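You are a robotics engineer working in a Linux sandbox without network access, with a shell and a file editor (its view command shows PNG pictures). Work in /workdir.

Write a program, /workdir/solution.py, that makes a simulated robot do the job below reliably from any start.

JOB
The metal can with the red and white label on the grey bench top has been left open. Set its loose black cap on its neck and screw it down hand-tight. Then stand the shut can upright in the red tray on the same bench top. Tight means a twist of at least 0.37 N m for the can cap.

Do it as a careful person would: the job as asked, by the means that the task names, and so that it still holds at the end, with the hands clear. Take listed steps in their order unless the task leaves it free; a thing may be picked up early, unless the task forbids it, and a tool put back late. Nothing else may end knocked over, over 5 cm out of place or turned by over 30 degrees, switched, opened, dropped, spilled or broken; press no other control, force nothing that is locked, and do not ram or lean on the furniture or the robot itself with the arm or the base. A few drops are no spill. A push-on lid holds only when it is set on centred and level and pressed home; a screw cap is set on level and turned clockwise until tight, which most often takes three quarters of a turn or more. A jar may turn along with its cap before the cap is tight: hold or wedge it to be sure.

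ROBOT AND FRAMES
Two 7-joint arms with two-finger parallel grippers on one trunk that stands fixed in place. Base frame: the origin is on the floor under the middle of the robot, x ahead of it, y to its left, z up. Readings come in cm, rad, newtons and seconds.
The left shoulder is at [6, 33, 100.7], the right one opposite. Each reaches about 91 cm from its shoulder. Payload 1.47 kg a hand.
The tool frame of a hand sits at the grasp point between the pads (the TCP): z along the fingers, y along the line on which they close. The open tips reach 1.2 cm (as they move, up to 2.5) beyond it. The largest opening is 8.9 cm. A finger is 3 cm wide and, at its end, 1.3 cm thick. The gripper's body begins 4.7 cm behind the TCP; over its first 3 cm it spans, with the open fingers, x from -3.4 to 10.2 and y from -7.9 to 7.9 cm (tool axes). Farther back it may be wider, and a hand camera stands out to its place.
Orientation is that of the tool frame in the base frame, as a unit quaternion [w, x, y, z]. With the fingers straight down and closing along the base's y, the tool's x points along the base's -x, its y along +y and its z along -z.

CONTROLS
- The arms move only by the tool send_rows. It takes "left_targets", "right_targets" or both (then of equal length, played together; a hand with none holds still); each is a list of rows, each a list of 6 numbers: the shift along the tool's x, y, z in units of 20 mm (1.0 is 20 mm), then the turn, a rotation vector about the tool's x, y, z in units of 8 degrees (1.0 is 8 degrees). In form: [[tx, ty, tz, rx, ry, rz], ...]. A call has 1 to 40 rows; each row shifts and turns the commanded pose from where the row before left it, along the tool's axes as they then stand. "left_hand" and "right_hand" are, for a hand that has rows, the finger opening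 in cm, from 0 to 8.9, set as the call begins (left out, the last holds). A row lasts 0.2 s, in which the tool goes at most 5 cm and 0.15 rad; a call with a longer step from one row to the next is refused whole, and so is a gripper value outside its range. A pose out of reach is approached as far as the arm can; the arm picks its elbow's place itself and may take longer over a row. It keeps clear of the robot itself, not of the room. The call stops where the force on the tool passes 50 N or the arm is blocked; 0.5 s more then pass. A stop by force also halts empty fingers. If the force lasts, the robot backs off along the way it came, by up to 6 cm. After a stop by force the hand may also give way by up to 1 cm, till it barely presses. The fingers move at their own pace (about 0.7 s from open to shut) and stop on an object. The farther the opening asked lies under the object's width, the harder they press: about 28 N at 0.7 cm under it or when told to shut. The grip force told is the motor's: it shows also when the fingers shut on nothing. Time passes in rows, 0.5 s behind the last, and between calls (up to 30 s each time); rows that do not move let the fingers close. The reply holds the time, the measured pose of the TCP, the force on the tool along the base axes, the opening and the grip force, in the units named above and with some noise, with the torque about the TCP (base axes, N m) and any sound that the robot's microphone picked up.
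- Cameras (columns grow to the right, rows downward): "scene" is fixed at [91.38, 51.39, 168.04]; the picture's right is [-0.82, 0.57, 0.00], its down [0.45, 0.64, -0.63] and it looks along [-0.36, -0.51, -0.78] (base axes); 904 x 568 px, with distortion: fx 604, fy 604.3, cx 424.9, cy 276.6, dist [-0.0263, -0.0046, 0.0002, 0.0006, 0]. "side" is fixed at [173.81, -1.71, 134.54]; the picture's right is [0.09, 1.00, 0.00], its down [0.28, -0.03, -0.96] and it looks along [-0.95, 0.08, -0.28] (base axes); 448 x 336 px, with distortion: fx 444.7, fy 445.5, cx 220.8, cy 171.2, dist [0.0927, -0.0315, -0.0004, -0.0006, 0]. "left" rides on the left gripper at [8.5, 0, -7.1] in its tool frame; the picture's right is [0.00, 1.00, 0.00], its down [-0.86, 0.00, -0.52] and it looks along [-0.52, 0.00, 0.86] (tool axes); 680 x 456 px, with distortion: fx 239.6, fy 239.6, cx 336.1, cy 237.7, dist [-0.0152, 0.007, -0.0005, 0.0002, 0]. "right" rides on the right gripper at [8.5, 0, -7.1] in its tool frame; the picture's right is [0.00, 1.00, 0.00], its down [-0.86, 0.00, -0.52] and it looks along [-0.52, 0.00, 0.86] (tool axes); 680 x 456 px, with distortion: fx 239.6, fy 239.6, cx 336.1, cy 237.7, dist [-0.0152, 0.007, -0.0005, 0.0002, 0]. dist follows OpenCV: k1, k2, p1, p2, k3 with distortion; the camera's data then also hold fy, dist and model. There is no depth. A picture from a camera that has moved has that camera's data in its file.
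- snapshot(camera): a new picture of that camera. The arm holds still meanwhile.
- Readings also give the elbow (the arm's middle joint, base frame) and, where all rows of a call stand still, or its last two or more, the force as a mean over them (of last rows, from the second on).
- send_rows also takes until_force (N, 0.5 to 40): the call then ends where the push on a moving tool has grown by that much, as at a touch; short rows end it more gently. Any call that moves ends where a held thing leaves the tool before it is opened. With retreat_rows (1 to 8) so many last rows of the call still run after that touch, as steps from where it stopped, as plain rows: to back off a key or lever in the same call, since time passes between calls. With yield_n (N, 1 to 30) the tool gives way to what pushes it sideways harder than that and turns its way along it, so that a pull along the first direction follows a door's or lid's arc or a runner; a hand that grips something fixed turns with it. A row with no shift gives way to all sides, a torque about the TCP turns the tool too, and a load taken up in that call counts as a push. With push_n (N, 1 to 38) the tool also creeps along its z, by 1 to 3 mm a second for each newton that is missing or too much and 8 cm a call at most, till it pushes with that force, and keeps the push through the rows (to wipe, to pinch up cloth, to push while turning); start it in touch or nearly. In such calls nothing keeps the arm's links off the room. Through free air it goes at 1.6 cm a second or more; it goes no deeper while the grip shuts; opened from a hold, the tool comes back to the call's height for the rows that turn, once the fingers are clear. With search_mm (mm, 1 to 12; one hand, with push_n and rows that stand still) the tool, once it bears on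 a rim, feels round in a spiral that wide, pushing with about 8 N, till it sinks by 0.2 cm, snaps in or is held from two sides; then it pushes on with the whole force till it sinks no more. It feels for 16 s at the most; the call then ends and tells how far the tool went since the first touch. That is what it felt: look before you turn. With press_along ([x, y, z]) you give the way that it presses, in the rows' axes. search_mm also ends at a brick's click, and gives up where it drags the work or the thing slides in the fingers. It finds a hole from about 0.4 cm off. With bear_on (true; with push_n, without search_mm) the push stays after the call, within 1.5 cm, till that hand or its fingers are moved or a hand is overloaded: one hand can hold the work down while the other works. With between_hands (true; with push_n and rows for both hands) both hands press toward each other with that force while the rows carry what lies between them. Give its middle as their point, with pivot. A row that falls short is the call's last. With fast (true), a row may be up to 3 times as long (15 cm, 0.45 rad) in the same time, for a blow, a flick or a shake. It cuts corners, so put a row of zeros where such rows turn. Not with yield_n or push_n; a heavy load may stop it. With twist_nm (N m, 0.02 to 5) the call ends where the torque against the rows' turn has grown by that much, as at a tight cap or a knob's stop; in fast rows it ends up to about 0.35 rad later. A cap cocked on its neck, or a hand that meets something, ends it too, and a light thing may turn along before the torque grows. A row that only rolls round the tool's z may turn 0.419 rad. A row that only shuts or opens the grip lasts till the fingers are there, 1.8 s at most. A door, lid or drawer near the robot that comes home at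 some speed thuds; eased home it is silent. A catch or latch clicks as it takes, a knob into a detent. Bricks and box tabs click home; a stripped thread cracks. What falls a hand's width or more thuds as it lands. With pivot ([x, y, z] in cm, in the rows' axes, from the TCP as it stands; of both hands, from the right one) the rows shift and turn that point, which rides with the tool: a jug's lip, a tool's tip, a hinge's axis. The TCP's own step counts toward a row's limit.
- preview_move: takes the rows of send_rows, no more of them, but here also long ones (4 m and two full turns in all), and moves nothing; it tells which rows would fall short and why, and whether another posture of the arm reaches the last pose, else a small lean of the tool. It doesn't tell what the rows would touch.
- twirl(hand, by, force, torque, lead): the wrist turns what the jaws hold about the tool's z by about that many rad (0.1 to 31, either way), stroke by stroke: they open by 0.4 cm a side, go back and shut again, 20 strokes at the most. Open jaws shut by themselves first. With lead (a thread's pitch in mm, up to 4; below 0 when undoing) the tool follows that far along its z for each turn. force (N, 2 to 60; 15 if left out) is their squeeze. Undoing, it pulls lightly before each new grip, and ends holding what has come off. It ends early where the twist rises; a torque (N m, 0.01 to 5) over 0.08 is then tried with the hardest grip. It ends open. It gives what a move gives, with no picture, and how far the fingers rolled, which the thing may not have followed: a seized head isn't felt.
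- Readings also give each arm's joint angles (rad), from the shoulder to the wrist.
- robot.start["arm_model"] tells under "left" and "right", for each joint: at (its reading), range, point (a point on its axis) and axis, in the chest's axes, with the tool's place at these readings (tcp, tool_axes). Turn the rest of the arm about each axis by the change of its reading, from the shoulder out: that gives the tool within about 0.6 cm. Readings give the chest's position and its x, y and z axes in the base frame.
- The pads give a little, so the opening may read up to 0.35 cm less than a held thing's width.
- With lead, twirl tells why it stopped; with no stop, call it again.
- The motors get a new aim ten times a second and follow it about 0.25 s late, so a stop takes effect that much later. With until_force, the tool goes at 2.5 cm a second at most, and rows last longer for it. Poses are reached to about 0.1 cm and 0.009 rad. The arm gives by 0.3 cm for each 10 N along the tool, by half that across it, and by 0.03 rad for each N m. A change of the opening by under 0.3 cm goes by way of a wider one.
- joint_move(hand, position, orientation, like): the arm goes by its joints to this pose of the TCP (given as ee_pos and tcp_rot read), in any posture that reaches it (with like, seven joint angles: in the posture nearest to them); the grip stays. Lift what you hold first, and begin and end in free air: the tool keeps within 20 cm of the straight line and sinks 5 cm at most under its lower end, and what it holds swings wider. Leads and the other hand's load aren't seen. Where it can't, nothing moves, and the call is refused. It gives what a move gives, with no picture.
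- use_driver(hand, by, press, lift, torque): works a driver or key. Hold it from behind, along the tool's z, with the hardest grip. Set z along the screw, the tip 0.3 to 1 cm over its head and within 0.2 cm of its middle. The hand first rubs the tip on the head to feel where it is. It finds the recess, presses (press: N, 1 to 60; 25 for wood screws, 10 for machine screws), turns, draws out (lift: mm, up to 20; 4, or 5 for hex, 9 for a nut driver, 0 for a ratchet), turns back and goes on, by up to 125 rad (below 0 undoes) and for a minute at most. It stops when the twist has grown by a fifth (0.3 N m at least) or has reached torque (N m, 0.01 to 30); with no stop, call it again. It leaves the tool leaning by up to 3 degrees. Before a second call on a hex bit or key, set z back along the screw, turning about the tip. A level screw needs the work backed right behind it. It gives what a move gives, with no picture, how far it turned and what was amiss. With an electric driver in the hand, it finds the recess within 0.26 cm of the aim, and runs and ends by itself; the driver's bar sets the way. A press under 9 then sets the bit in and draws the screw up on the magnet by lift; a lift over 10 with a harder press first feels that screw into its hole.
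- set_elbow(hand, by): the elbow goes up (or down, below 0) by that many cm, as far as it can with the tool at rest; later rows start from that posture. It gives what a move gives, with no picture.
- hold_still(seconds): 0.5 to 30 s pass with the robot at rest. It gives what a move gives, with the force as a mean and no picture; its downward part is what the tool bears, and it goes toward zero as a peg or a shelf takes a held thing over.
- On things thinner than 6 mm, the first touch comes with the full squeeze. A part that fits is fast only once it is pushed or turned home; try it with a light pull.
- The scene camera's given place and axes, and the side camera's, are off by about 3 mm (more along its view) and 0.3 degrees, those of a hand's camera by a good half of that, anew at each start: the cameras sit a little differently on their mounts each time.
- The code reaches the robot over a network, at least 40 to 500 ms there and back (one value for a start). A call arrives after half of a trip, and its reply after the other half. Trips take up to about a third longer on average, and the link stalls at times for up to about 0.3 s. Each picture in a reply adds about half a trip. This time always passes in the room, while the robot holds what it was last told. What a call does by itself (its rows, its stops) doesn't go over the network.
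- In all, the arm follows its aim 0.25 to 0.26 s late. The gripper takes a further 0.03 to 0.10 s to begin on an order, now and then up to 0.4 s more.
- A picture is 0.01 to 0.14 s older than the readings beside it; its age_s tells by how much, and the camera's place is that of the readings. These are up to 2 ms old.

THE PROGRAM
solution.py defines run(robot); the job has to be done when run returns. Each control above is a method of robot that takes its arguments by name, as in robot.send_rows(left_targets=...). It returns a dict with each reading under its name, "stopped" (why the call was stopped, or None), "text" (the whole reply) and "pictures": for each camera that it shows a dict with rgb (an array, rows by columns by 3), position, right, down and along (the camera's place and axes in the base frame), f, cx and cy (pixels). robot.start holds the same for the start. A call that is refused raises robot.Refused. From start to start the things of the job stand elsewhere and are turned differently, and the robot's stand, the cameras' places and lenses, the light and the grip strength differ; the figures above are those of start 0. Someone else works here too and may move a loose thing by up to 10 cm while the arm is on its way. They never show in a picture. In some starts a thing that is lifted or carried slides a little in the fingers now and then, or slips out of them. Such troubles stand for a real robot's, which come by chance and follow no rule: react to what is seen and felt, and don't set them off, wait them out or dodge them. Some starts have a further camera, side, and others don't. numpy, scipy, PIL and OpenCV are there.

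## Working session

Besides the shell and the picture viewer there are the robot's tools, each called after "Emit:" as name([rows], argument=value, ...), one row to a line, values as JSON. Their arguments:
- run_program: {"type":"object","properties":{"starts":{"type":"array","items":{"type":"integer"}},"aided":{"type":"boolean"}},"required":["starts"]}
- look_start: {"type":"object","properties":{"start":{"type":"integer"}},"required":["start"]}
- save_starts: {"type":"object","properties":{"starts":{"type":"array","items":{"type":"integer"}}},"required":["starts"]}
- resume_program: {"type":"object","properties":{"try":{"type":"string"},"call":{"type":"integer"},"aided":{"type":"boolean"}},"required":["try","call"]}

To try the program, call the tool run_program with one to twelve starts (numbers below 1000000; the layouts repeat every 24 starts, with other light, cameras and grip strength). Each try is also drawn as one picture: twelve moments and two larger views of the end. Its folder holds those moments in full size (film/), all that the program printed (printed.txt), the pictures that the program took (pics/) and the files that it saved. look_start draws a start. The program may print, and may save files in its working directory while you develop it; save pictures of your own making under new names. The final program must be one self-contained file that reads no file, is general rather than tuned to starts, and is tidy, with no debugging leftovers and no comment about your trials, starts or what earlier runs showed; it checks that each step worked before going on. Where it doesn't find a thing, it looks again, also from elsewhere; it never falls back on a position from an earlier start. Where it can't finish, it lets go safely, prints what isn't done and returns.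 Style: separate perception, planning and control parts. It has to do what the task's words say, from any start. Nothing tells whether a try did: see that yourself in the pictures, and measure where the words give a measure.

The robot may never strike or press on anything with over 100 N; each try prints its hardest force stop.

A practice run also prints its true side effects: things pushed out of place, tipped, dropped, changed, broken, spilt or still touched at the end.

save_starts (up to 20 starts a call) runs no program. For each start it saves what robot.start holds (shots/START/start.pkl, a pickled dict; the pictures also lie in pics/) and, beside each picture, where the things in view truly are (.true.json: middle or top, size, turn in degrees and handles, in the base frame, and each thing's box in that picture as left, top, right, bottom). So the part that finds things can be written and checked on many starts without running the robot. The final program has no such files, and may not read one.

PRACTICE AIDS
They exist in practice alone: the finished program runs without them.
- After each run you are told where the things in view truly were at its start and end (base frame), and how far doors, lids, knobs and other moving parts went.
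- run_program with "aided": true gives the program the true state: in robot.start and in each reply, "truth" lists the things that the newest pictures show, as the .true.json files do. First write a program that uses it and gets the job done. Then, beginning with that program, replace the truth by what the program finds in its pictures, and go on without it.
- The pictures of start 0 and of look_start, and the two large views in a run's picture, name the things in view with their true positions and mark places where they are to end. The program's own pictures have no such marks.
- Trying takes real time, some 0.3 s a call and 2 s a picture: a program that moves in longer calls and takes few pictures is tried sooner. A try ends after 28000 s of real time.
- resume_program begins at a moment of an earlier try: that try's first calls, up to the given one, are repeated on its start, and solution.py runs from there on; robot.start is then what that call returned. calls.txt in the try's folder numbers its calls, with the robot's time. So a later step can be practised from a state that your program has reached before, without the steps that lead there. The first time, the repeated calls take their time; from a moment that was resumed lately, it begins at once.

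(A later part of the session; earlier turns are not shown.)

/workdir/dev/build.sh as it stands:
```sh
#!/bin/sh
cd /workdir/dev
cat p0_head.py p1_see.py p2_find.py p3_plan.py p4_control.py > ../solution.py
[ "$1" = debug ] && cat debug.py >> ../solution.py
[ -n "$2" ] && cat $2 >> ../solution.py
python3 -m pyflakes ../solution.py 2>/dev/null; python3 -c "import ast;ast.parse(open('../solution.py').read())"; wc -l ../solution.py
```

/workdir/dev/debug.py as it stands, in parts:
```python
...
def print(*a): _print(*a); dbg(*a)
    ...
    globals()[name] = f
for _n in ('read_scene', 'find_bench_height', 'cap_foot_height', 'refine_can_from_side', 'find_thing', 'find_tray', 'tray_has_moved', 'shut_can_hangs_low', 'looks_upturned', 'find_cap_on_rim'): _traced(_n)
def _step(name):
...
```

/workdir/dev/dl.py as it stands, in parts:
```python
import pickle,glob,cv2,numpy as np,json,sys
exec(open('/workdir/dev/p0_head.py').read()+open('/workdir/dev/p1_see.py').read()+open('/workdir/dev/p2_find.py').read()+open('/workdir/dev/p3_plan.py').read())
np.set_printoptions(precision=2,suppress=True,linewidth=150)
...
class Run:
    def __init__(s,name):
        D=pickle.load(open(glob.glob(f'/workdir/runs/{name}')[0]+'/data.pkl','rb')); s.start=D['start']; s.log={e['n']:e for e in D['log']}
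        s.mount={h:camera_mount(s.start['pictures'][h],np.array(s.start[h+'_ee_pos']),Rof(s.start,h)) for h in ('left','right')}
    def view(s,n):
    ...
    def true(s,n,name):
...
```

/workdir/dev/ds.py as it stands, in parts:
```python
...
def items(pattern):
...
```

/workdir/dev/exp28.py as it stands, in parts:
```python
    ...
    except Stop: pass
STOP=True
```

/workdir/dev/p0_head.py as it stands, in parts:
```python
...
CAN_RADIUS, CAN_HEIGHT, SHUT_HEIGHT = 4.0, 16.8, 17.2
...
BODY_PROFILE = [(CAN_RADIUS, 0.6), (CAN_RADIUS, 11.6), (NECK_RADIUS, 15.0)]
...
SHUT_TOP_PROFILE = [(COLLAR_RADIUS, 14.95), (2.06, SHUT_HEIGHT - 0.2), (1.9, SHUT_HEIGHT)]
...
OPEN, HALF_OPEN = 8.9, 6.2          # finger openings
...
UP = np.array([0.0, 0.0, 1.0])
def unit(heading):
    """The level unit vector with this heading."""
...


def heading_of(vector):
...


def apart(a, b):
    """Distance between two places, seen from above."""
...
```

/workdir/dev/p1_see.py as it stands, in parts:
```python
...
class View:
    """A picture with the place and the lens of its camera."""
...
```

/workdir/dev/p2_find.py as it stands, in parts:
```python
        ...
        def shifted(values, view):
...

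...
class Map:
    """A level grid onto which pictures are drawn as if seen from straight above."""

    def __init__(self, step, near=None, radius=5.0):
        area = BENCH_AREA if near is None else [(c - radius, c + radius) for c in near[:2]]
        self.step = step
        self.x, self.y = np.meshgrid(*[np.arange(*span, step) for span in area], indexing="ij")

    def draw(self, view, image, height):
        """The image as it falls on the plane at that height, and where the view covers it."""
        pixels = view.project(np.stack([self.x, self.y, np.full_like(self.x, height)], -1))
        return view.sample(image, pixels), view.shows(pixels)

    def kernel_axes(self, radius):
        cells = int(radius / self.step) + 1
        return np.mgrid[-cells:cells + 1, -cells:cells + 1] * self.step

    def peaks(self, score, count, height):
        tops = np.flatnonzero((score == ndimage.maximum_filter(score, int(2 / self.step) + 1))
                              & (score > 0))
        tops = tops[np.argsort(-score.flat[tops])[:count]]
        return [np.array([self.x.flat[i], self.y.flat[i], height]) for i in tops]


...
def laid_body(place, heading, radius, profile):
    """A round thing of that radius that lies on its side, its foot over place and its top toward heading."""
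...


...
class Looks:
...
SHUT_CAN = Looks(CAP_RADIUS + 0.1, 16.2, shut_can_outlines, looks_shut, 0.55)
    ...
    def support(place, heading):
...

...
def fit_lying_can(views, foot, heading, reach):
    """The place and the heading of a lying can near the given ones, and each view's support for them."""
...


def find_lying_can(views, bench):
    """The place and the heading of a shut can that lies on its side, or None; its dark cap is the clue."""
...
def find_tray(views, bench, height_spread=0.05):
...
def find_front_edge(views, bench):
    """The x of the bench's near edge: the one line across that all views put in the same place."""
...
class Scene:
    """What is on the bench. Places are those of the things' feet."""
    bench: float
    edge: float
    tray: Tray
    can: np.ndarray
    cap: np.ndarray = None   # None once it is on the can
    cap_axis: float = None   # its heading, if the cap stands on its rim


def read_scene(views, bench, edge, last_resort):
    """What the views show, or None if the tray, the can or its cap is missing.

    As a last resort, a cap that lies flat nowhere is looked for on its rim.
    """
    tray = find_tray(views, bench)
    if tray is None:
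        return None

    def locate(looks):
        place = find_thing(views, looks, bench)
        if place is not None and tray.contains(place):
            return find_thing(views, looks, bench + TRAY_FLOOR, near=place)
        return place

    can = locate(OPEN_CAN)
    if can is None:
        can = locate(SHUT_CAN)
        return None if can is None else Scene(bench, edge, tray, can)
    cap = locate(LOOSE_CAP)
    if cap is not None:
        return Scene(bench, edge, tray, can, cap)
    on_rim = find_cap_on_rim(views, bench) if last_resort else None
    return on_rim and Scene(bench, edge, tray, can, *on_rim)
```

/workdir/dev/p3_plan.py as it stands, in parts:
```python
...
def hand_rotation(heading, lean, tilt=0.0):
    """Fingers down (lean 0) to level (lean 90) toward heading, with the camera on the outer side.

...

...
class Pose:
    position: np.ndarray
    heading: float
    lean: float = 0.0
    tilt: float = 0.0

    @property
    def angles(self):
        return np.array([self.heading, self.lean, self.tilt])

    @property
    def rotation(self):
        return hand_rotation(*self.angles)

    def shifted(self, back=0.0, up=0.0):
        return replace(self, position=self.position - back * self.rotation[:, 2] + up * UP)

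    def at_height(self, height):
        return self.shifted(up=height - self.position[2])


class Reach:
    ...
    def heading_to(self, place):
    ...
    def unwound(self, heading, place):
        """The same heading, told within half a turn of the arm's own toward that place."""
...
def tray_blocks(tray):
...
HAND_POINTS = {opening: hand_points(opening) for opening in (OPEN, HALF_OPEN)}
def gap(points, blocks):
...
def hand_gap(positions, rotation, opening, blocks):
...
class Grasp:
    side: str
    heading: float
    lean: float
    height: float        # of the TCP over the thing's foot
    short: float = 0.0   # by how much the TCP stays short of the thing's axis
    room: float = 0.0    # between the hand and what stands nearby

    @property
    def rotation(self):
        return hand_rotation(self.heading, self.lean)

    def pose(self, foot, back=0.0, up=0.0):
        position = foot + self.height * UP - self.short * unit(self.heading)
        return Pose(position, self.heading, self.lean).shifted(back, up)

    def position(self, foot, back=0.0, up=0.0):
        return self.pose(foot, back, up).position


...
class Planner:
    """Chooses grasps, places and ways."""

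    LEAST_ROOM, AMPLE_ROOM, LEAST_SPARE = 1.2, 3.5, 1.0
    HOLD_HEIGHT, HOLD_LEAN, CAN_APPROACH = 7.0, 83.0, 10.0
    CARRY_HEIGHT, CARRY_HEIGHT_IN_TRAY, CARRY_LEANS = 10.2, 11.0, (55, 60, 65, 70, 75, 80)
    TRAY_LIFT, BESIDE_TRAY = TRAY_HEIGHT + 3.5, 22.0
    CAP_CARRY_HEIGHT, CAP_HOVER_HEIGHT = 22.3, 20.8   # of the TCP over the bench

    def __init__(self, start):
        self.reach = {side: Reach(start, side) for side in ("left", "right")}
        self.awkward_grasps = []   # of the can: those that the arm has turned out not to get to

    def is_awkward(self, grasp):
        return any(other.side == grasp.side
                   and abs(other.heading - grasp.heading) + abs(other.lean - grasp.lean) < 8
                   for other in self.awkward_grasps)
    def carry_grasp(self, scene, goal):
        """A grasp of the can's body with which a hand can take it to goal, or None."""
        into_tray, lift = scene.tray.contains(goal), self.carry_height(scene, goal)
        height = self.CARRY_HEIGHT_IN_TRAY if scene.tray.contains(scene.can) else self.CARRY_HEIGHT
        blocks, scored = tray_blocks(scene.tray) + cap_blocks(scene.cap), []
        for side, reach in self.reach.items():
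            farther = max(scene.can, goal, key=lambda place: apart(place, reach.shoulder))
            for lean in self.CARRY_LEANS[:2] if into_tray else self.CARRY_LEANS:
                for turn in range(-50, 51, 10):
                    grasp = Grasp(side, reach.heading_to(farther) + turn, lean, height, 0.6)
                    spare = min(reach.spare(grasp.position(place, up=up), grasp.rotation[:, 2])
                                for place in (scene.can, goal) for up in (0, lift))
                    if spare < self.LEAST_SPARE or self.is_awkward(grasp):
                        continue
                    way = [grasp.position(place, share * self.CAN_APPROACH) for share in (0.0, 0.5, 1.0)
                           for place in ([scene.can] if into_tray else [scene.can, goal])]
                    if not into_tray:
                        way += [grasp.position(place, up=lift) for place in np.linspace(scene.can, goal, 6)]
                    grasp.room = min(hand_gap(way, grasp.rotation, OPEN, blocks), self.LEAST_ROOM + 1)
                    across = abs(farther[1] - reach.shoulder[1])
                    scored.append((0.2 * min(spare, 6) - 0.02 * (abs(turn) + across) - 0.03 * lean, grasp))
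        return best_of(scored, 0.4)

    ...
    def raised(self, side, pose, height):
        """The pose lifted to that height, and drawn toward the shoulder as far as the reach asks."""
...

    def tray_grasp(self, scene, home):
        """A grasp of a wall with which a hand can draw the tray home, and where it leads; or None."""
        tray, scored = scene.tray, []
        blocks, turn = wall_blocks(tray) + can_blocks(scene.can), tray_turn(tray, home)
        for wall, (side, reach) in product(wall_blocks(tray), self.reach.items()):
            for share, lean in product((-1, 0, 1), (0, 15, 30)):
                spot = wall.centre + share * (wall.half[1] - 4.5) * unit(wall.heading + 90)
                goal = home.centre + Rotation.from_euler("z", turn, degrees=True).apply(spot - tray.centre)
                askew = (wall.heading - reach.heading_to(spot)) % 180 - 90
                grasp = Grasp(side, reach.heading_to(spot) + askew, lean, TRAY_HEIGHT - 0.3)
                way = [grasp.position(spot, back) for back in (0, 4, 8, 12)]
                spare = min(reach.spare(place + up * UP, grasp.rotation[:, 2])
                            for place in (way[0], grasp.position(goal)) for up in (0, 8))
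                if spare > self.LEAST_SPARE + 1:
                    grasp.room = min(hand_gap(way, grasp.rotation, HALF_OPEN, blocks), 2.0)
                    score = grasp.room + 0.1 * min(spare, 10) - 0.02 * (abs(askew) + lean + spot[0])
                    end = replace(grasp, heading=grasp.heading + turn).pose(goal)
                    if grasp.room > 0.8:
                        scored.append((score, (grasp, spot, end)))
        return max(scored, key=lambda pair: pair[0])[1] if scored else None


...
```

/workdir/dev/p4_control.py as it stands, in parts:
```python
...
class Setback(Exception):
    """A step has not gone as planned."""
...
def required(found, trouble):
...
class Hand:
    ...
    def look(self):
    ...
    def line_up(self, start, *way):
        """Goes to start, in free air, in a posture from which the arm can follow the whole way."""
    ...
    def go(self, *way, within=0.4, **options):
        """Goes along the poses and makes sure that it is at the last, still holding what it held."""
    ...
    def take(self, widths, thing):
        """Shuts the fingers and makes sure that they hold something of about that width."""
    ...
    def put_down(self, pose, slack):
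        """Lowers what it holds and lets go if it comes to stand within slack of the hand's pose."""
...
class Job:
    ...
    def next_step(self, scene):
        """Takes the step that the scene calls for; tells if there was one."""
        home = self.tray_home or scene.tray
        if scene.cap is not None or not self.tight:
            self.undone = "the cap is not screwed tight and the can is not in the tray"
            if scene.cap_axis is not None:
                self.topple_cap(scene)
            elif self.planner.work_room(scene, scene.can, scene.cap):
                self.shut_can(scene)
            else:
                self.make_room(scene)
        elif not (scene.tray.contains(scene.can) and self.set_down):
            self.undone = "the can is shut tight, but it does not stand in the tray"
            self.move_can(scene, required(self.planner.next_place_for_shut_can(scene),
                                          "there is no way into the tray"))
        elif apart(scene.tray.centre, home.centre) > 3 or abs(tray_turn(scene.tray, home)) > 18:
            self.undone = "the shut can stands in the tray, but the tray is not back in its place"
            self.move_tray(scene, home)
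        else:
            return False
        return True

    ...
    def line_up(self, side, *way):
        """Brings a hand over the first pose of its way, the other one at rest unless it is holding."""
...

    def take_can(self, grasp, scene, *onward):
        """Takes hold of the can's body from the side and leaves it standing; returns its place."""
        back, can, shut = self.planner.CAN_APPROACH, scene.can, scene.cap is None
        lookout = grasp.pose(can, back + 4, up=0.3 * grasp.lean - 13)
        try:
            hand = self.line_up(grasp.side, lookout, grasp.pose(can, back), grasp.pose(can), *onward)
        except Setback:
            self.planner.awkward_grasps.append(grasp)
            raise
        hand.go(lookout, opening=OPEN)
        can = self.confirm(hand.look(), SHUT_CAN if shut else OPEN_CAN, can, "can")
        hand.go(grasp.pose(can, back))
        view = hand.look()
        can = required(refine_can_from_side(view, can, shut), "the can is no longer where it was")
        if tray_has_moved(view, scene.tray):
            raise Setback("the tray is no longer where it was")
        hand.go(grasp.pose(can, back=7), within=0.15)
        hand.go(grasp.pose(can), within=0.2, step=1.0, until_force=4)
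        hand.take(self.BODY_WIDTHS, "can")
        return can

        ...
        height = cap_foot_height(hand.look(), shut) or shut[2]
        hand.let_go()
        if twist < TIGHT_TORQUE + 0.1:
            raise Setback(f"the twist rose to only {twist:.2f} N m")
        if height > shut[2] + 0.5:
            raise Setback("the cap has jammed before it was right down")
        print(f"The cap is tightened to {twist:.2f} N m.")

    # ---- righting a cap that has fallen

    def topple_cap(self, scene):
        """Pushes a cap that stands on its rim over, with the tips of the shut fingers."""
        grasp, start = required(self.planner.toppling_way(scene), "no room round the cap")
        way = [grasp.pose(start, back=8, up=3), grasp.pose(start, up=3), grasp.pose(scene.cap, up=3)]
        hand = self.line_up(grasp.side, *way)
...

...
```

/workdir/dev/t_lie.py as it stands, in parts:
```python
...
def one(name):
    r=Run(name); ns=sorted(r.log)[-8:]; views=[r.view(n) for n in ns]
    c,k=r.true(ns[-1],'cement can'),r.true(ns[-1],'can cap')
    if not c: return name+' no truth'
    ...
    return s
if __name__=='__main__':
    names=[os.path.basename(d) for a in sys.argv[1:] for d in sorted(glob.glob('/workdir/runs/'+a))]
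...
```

```bash
cd /workdir/dev; python3 - <<'E'
import re
def sub(path, old, new):
    s=open(path).read(); assert s.count(old)==1,(path,old,s.count(old)); open(path,'w').write(s.replace(old,new))

sub('p2_find.py','''    cap_axis: float = None   # its heading, if the cap stands on its rim
''','''    cap_axis: float = None   # its heading, if the cap stands on its rim
    can_axis: float = None   # the heading from its foot to its cap, if the can lies on its side
''')
sub('p2_find.py','''    As a last resort, a cap that lies flat nowhere is looked for on its rim.
''','''    As a last resort, the can is looked for on its side and the cap on its rim.
''')
sub('p2_find.py','''        can = locate(SHUT_CAN)
        return None if can is None else Scene(bench, edge, tray, can)
''','''        can = locate(SHUT_CAN)
        if can is not None:
            return Scene(bench, edge, tray, can)
        lying = find_lying_can(views, bench) if last_resort else None
        return lying and Scene(bench, edge, tray, lying[0], can_axis=lying[1])
''')

sub('p3_plan.py','''    room: float = 0.0    # between the hand and what stands nearby

    @property
    def rotation(self):
        return hand_rotation(self.heading, self.lean)

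    def pose(self, foot, back=0.0, up=0.0):
        position = foot + self.height * UP - self.short * unit(self.heading)
        return Pose(position, self.heading, self.lean).shifted(back, up)
''','''    tilt: float = 0.0
    room: float = 0.0    # between the hand and what stands nearby

    @property
    def rotation(self):
        return hand_rotation(self.heading, self.lean, self.tilt)

    def pose(self, foot, back=0.0, up=0.0):
        position = foot + self.height * UP - self.short * unit(self.heading)
        return Pose(position, self.heading, self.lean, self.tilt).shifted(back, up)
''')
sub('p3_plan.py','''    CAP_CARRY_HEIGHT, CAP_HOVER_HEIGHT = 22.3, 20.8   # of the TCP over the bench
''','''    CAP_CARRY_HEIGHT, CAP_HOVER_HEIGHT, RIGHTING_HEIGHT = 22.3, 20.8, 13.5   # of the TCP over the bench
    SHORT_OF_AXIS = 0.6   # where the TCP stays on the can's body
''')
sub('p3_plan.py','''lean, height, 0.6)''','''lean, height, self.SHORT_OF_AXIS)''')
sub('p3_plan.py','''    def tray_grasp(self, scene, home):
''','''    def lying_grasps(self, scene, along, leans):
        """The grasps of the lying can that far from its foot, the easiest first."""
        scored = []
        for (side, reach), lean, tilt in product(self.reach.items(), leans, (0, -20, 20)):
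            grasp = Grasp(side, reach.unwound(scene.can_axis, scene.can), lean, CAN_RADIUS, -along, tilt)
            way = [grasp.position(scene.can, back) for back in (self.SHORT_OF_AXIS, 5, 10)]
            spare, turn = reach.spare(way[0], grasp.rotation[:, 2]), grasp.heading - reach.heading_to(scene.can)
            if (spare > self.LEAST_SPARE and abs(turn) < 170 and not self.is_awkward(grasp)
                    and hand_gap(way, grasp.rotation, OPEN, tray_blocks(scene.tray)) > 0.4):
                scored.append((0.3 * min(spare, 5) - 0.02 * (abs(tilt) + abs(lean)) - 0.01 * abs(turn), grasp))
        return [grasp for _, grasp in sorted(scored, key=lambda pair: -pair[0])]

    def open_places(self, scene):
        """Places well clear of the bench's edge and of the tray, the nearest to the can first."""
        places = [np.array([scene.edge + depth, scene.can[1] + aside, scene.bench])
                  for depth in (13, 17) for aside in range(-28, 29, 7)]
        places = [place for place in places if abs(place[1]) < 40 and gap(place, tray_blocks(scene.tray)) > 9]
        return sorted(places, key=lambda place: apart(place, scene.can))

    def free_way(self, scene, grasp, goal, height):
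        """The way on which a hand takes the lying can, at that height, to the pose goal; or None."""
        reach, start = self.reach[grasp.side], grasp.pose(scene.can, self.SHORT_OF_AXIS)
        can = laid_body(scene.can, scene.can_axis, CAN_RADIUS, BODY_PROFILE + SHUT_TOP_PROFILE)
        points = np.vstack([HAND_POINTS[OPEN], (can - start.position) @ start.rotation])
        way = [self.raised(grasp.side, start, scene.bench + height), goal.at_height(scene.bench + height), goal]
        poses = [Pose(position, *angles) for position, angles in zip(
            np.linspace(way[0].position, way[1].position, 9), np.linspace(way[0].angles, way[1].angles, 9))]
        free = all(reach.spare(pose.position, pose.rotation[:, 2]) > 0.5 * self.LEAST_SPARE
                   and gap(pose.position + points @ pose.rotation.T, tray_blocks(scene.tray)) > 0.4
                   for pose in poses + [goal, goal.shifted(back=8)])
        return way if free else None

    def righting_way(self, scene):
        """A grasp of the lying can and the way on which it stands the can up, or None."""
        for grasp, place in product(self.lying_grasps(scene, self.CARRY_HEIGHT, (-10, -20, -30)),
                                    self.open_places(scene)):
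            upright = Grasp(grasp.side, self.reach[grasp.side].heading_to(place), grasp.lean + 90, -grasp.short)
            if way := self.free_way(scene, grasp, upright.pose(place, self.SHORT_OF_AXIS), self.RIGHTING_HEIGHT):
                return grasp, way
        return None

    def drawing_way(self, scene):
        """A grasp of the lying can and the way on which it lays the can where it can be stood up, or None."""
        for grasp, turn, place in product(self.lying_grasps(scene, 2.5, (0, 15, 30)),
                                          (0, -45, 45, -80, 80), self.open_places(scene)):
            laid = replace(grasp, heading=grasp.heading + turn)
            foot = place - SHUT_HEIGHT / 2 * unit(laid.heading)
            way = self.free_way(scene, grasp, laid.pose(foot, self.SHORT_OF_AXIS), CAN_RADIUS + 2.0)
            if way and all(self.righting_way(replace(scene, can=foot + 1.5 * unit(heading), can_axis=laid.heading))
                           for heading in (0, 120, 240)):
                return grasp, way
        return None

    def tray_grasp(self, scene, home):
''')

sub('p4_control.py','''        if scene.cap is not None or not self.tight:
''','''        if scene.can_axis is not None:
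            self.undone = "the shut can lies on its side on the bench, not in the tray"
            self.right_can(scene)
        elif scene.cap is not None or not self.tight:
''')
sub('p4_control.py','''    def take_can(self, grasp, scene, *onward):
''','''    def line_up_for_can(self, grasp, *way):
        try:
            return self.line_up(grasp.side, *way)
        except Setback:
            self.planner.awkward_grasps.append(grasp)
            raise

    def take_can(self, grasp, scene, *onward):
''')
sub('p4_control.py','''        try:
            hand = self.line_up(grasp.side, lookout, grasp.pose(can, back), grasp.pose(can), *onward)
        except Setback:
            self.planner.awkward_grasps.append(grasp)
            raise
''','''        hand = self.line_up_for_can(grasp, lookout, grasp.pose(can, back), grasp.pose(can), *onward)
''')
sub('p4_control.py','''    # ---- righting a cap that has fallen
''','''    # ---- righting what has fallen

    def right_can(self, scene):
        """Stands the lying can up or, where no hand can do that, lays it where one can."""
        planner, short = self.planner, self.planner.SHORT_OF_AXIS
        grasp, way = required(planner.righting_way(scene) or planner.drawing_way(scene),
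                              "the lying can cannot be grasped")
        lookout = grasp.pose(scene.can, back=13)
        hand = self.line_up_for_can(grasp, lookout, grasp.pose(scene.can, short), *way)
        hand.go(lookout, opening=OPEN)
        can, grasp.heading, support = fit_lying_can([hand.look()], scene.can, grasp.heading, 10)
        if support[0] < 0.4 or apart(can, scene.can) > 1.5:
            raise Setback("the can is no longer where it was")
        hand.go(grasp.pose(can, back=7), within=0.15)
        hand.go(grasp.pose(can, short), within=0.2, step=1.0, until_force=4)
        hand.take(self.BODY_WIDTHS, "can")
        hand.go(*way[:-1], within=0.7, step=1.5)
        hand.put_down(way[-1], slack=0.8)
''')
sub('debug.py',"'looks_upturned', 'find_cap_on_rim')","'looks_upturned', 'find_cap_on_rim', 'find_lying_can')")
E
cat > t_right.py <<'E'
from dl import *
import os,time
from multiprocessing import Pool
def one(name):
    r=Run(name); ns=sorted(r.log)[-8:]; views=[r.view(n) for n in ns]
    c,k=r.true(ns[-1],'cement can'),r.true(ns[-1],'can cap')
    if c['tilt']<80 or c['centre'][2]<80: return name+' -'
    hd=heading_of(np.subtract(k['centre'],c['centre'])); foot=np.array(c['centre'])-8.4*unit(hd); foot[2]=80
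    tray=find_tray(views,80.); edge=find_front_edge(views[:2]+[View(p) for p in r.start['pictures'].values()],80.)
    sc=Scene(80.,edge,tray,foot,can_axis=hd); pl=Planner(r.start)
    t=time.process_time(); w=pl.righting_way(sc); kind='right'
    if not w: w=pl.drawing_way(sc); kind='draw'
    body=laid_body(foot,hd,4,BODY_PROFILE)
    return f"{name} edge {edge} foot {foot[:2]} {hd:.0f} traygap {gap(body,tray_blocks(tray)):.1f} {kind} {w and (w[0].side,w[0].lean,w[0].tilt,w[1][-1])} {time.process_time()-t:.1f}s"
if __name__=='__main__':
    names=[os.path.basename(d) for a in sys.argv[1:] for d in sorted(glob.glob('/workdir/runs/'+a))]
    with Pool(6) as P:
        for s in P.imap(one,names): print(s)
E
python3 t_right.py '059*'; nproc
```

```text
059_start440 edge 59.5 foot [82.42  6.19] 24 traygap 7.5 draw ('left', 30, -20, Pose(position=array([ 66.59, -12.35,  84.49]), heading=np.float64(-21.03751102542182), lean=30, tilt=-20)) 0.4s
059_start441 edge 60.0 foot [80.66 14.92] -53 traygap 2.9 draw ('left', 15, 20, Pose(position=array([69.09,  5.81, 84.54]), heading=np.float64(-53.130102354155994), lean=15, tilt=20)) 0.2s
059_start442 -
059_start443 edge 60.25 foot [68.61  0.17] -24 traygap 6.2 draw ('left', 15, 0, Pose(position=array([70.97, -1.  , 84.58]), heading=np.float64(-68.67053848472045), lean=15, tilt=0)) 0.3s
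059_start444 -
059_start445 edge 60.0 foot [74.89 10.08] -66 traygap 5.5 draw ('left', 15, 20, Pose(position=array([70.28,  8.71, 84.54]), heading=np.float64(-66.0375110254218), lean=15, tilt=20)) 0.1s
059_start446 edge 55.25 foot [63.23 14.54] -124 traygap 2.2 right ('left', -10, 0, Pose(position=array([67.7 ,  7.76, 90.3 ]), heading=np.float64(-22.24530259756817), lean=80, tilt=0.0)) 0.1s
059_start448 edge 60.0 foot [73.92 16.52] -4 traygap 0.4 draw None 0.0s
059_start449 edge 55.0 foot [71.59 -3.3 ] -89 traygap 11.4 right ('right', -20, 0, Pose(position=array([71.49, -3.53, 90.41]), heading=np.float64(24.234993010352316), lean=70, tilt=0.0)) 0.0s
059_start450 edge 59.75 foot [79.75 11.81] 11 traygap 8.9 draw ('left', 30, 0, Pose(position=array([67.45, -5.6 , 84.52]), heading=np.float64(-34.11447294534128), lean=30, tilt=0)) 0.4s
059_start455 edge 59.75 foot [ 70.49 -10.03] 18 traygap 2.5 draw ('right', 15, 0, Pose(position=array([ 67.2 , -14.14,  84.58]), heading=np.float64(-27.474431626277124), lean=15, tilt=0)) 0.4s
059_start456 edge 59.75 foot [81.36  6.72] -98 traygap 8.2 right ('right', -30, 20, Pose(position=array([ 72.24, -21.37,  90.5 ]), heading=np.float64(9.961254610150714), lean=60, tilt=0.0)) 0.1s
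2
```

```bash
cd /workdir/dev; sed -i 's/^STOP=True/STOP=False/' exp28.py; ./build.sh debug exp28.py
```

```text
1699 ../solution.py
```

Emit:
run_program(starts=[440,441,443,445,446,449,450,455,456], aided=true)

```text
start 440: the program ran to its end; ended at 482 s after 194 calls; force stops 0; side effects: stock tipped; stock was dropped, not set down; picture: runs/060_start440/film.png
truly, at the start (base frame, cm): empty cement can middle [79.3, -1.1, 88.4], turned 147.0 degrees; red parts tray middle [73.3, 27.8, 84.2], turned 116.0 degrees
truly, at the end (base frame, cm): empty cement can middle [86.5, 16.7, 83.9], turned 118.0 degrees; red parts tray middle [73.3, 27.8, 84.2], turned 116.0 degrees
truly, parts that move: left out button slides from 0 (shut) to 4 (open) mm: -0 at the start, -0 to -0 on the way, -0 at the end
The cap is tightened to 0.64 N m.
TIP toward 13 from [76.83  8.19 79.99]
LIES [86.5, 16.7, 83.9] 90 28
Setback: fake
Setback: could not find the can, its cap or the tray
Setback: could not find the can, its cap or the tray
Setback: could not find the can, its cap or the tray
Not done: the can is shut tight, but it does not stand in the tray.

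start 441: the program ran to its end; ended at 583 s after 269 calls; force stops 0; side effects: none; picture: runs/060_start441/film.png
truly, at the start (base frame, cm): empty cement can middle [82.6, -13.9, 88.4], turned 92.0 degrees; red parts tray middle [73.5, 30.3, 84.2], turned -21.0 degrees
truly, at the end (base frame, cm): empty cement can middle [73.6, 30.7, 88.8], turned 146.0 degrees; red parts tray middle [73.5, 30.3, 84.2], turned -21.0 degrees; can cap middle [73.6, 30.7, 96.8], turned 63.0 degrees
truly, parts that move: left out button slides from 0 (shut) to 4 (open) mm: -0 at the start, -0 to -0 on the way, -0 at the end; enabling button slides from 0 (shut) to 4 (open) mm: -0 at the start, -0 to -0 on the way, -0 at the end; mode switch turns from 0 (shut) to 60 (open) degrees: 0 at the start, 0 to 0 on the way, 0 at the end
The cap is tightened to 0.61 N m.
TIP toward -66 from [73.6 13.5 80. ]
LIES [80.8, 5.0, 84.0] 90 -53
Setback: fake
Done: the can is shut tight and stands in the tray.

start 443: the program ran to its end; ended at 643 s after 272 calls; force stops 0; side effects: none; picture: runs/060_start443/film.png
truly, at the start (base frame, cm): empty cement can middle [70.3, -10.2, 88.4], turned 180.0 degrees; red parts tray middle [70.4, 23.0, 84.2], turned 70.0 degrees
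truly, at the end (base frame, cm): empty cement can middle [70.5, 23.4, 88.8], turned -131.0 degrees; red parts tray middle [70.4, 23.0, 84.2], turned 70.0 degrees; can cap middle [70.5, 23.4, 96.8], turned 56.0 degrees
truly, parts that move: left out button slides from 0 (shut) to 4 (open) mm: -0 at the start, -0 to -0 on the way, -0 at the end; enabling button slides from 0 (shut) to 4 (open) mm: -0 at the start, -0 to -0 on the way, -0 at the end; mode switch turns from 0 (shut) to 60 (open) degrees: 0 at the start, 0 to 0 on the way, 0 at the end
The cap is tightened to 0.65 N m.
TIP toward -9 from [66.95  3.3  79.99]
LIES [76.6, -3.6, 84.0] 90 -18
Setback: fake
Done: the can is shut tight and stands in the tray.

start 445: the program ran to its end; ended at 611 s after 275 calls; force stops 0; side effects: none; picture: runs/060_start445/film.png
truly, at the start (base frame, cm): empty cement can middle [66.8, 3.0, 88.4], turned 38.0 degrees; red parts tray middle [72.8, 29.7, 84.2], turned 80.0 degrees
truly, at the end (base frame, cm): empty cement can middle [72.7, 29.8, 88.8], turned 53.0 degrees; red parts tray middle [72.8, 29.7, 84.2], turned 80.0 degrees; can cap middle [72.7, 29.8, 96.8], turned 21.0 degrees
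truly, parts that move: left out button slides from 0 (shut) to 4 (open) mm: -0 at the start, -0 to -0 on the way, -0 at the end; enabling button slides from 0 (shut) to 4 (open) mm: -0 at the start, -0 to -0 on the way, -0 at the end; mode switch turns from 0 (shut) to 60 (open) degrees: 0 at the start, 0 to 0 on the way, 0 at the end
The cap is tightened to 0.67 N m.
TIP toward -73 from [72.8   9.62 80.02]
LIES [81.1, 2.1, 84.0] 90 -54
Setback: fake
Done: the can is shut tight and stands in the tray.

start 446: the program ran to its end; ended at 478 s after 234 calls; force stops 0; side effects: none; picture: runs/060_start446/film.png
truly, at the start (base frame, cm): empty cement can middle [79.8, 9.1, 88.4], turned 151.0 degrees; red parts tray middle [67.0, 30.9, 84.2], turned -78.0 degrees
truly, at the end (base frame, cm): empty cement can middle [66.6, 30.6, 88.8], turned 50.0 degrees; red parts tray middle [67.0, 30.9, 84.2], turned -78.0 degrees; can cap middle [66.6, 30.6, 96.8], turned -91.0 degrees
truly, parts that move: left out button slides from 0 (shut) to 4 (open) mm: -0 at the start, -0 to -0 on the way, -0 at the end; enabling button slides from 0 (shut) to 4 (open) mm: -0 at the start, -0 to -0 on the way, -0 at the end; mode switch turns from 0 (shut) to 60 (open) degrees: 0 at the start, 0 to 0 on the way, 0 at the end
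The cap is tightened to 0.62 N m.
TIP toward -90 from [70.61 11.2  80.01]
LIES [56.1, 10.4, 83.9] 91 -127
Setback: fake
Done: the can is shut tight and stands in the tray.

start 449: the program ran to its end; ended at 498 s after 228 calls; force stops 0; side effects: none; picture: runs/060_start449/film.png
truly, at the start (base frame, cm): empty cement can middle [78.4, -8.7, 88.4], turned -73.0 degrees; red parts tray middle [72.4, 19.6, 84.2], turned -90.0 degrees
truly, at the end (base frame, cm): empty cement can middle [72.6, 19.6, 88.8], turned 54.0 degrees; red parts tray middle [72.4, 19.6, 84.2], turned -90.0 degrees; can cap middle [72.6, 19.6, 96.8], turned 133.0 degrees
truly, parts that move: left out button slides from 0 (shut) to 4 (open) mm: -0 at the start, -0 to -0 on the way, -0 at the end; enabling button slides from 0 (shut) to 4 (open) mm: -0 at the start, -0 to -0 on the way, -0 at the end
The cap is tightened to 0.64 N m.
TIP toward -79 from [72.37 -0.29 79.99]
LIES [64.7, -8.7, 84.0] 90 -112
Setback: fake
Done: the can is shut tight and stands in the tray.

start 450: the program ran to its end; ended at 653 s after 309 calls; force stops 0; side effects: none; picture: runs/060_start450/film.png
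truly, at the start (base frame, cm): empty cement can middle [77.5, -6.4, 88.4], turned -7.0 degrees; red parts tray middle [70.8, 30.5, 84.2], turned 23.0 degrees
truly, at the end (base frame, cm): empty cement can middle [70.5, 30.4, 88.8], turned 0.0 degrees; red parts tray middle [70.8, 30.5, 84.2], turned 23.0 degrees; can cap middle [70.5, 30.4, 96.8], turned 10.0 degrees
truly, parts that move: left out button slides from 0 (shut) to 4 (open) mm: -0 at the start, -0 to -0 on the way, -0 at the end; enabling button slides from 0 (shut) to 4 (open) mm: -0 at the start, -0 to -0 on the way, -0 at the end; mode switch turns from 0 (shut) to 60 (open) degrees: 0 at the start, 0 to 0 on the way, 0 at the end
The cap is tightened to 0.64 N m.
The left hand could not go to rest: it found no way there; nothing moved
TIP toward 20 from [76.14 15.45 80.  ]
LIES [87.2, 16.1, 84.0] 90 7
Setback: fake
Setback: what the left hand held has slipped
Setback: what the left hand held has slipped
Done: the can is shut tight and stands in the tray.

start 455: the program ran to its end; ended at 571 s after 250 calls; force stops 0; side effects: none; picture: runs/060_start455/film.png
truly, at the start (base frame, cm): empty cement can middle [79.0, -12.1, 88.4], turned -49.0 degrees; red parts tray middle [70.9, 8.2, 84.2], turned -2.0 degrees
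truly, at the end (base frame, cm): empty cement can middle [70.8, 8.2, 88.8], turned -54.0 degrees; red parts tray middle [70.9, 8.2, 84.2], turned -2.0 degrees; can cap middle [70.8, 8.2, 96.8], turned 0.0 degrees
truly, parts that move: left out button slides from 0 (shut) to 4 (open) mm: -0 at the start, -0 to -0 on the way, -0 at the end; enabling button slides from 0 (shut) to 4 (open) mm: -0 at the start, -0 to -0 on the way, -0 at the end; right out button slides from 0 (shut) to 4 (open) mm: -0 at the start, -0 to -0 on the way, -0 at the end; left in button slides from 0 (shut) to 4 (open) mm: -0 at the start, -0 to -0 on the way, -0 at the end; right in button slides from 0 (shut) to 4 (open) mm: -0 at the start, -0 to -0 on the way, -0 at the end; reset button slides from 0 (shut) to 4 (open) mm: -0 at the start, -0 to -0 on the way, -0 at the end
The cap is tightened to 0.71 N m.
TIP toward 12 from [ 67.64 -11.23  80.01]
LIES [78.1, -6.9, 84.0] 90 21
Setback: fake
Done: the can is shut tight and stands in the tray.

start 456: the program ran to its end; ended at 519 s after 198 calls; force stops 0; side effects: stock tipped; picture: runs/060_start456/film.png
truly, at the start (base frame, cm): empty cement can middle [78.3, -5.5, 88.4], turned -178.0 degrees; red parts tray middle [73.1, 27.4, 84.2], turned 119.0 degrees
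truly, at the end (base frame, cm): empty cement can middle [90.6, 1.2, 84.0], turned 13.0 degrees; red parts tray middle [73.1, 27.4, 84.2], turned 119.0 degrees
truly, parts that move: left out button slides from 0 (shut) to 4 (open) mm: -0 at the start, -0 to -0 on the way, -0 at the end
The cap is tightened to 0.65 N m.
TIP toward -83 from [80.04  8.43 80.  ]
LIES [90.6, 1.2, 84.0] 90 -77
Setback: fake
Setback: could not find the can, its cap or the tray
Setback: could not find the can, its cap or the tray
Setback: could not find the can, its cap or the tray
Not done: the can is shut tight, but it does not stand in the tray.
```

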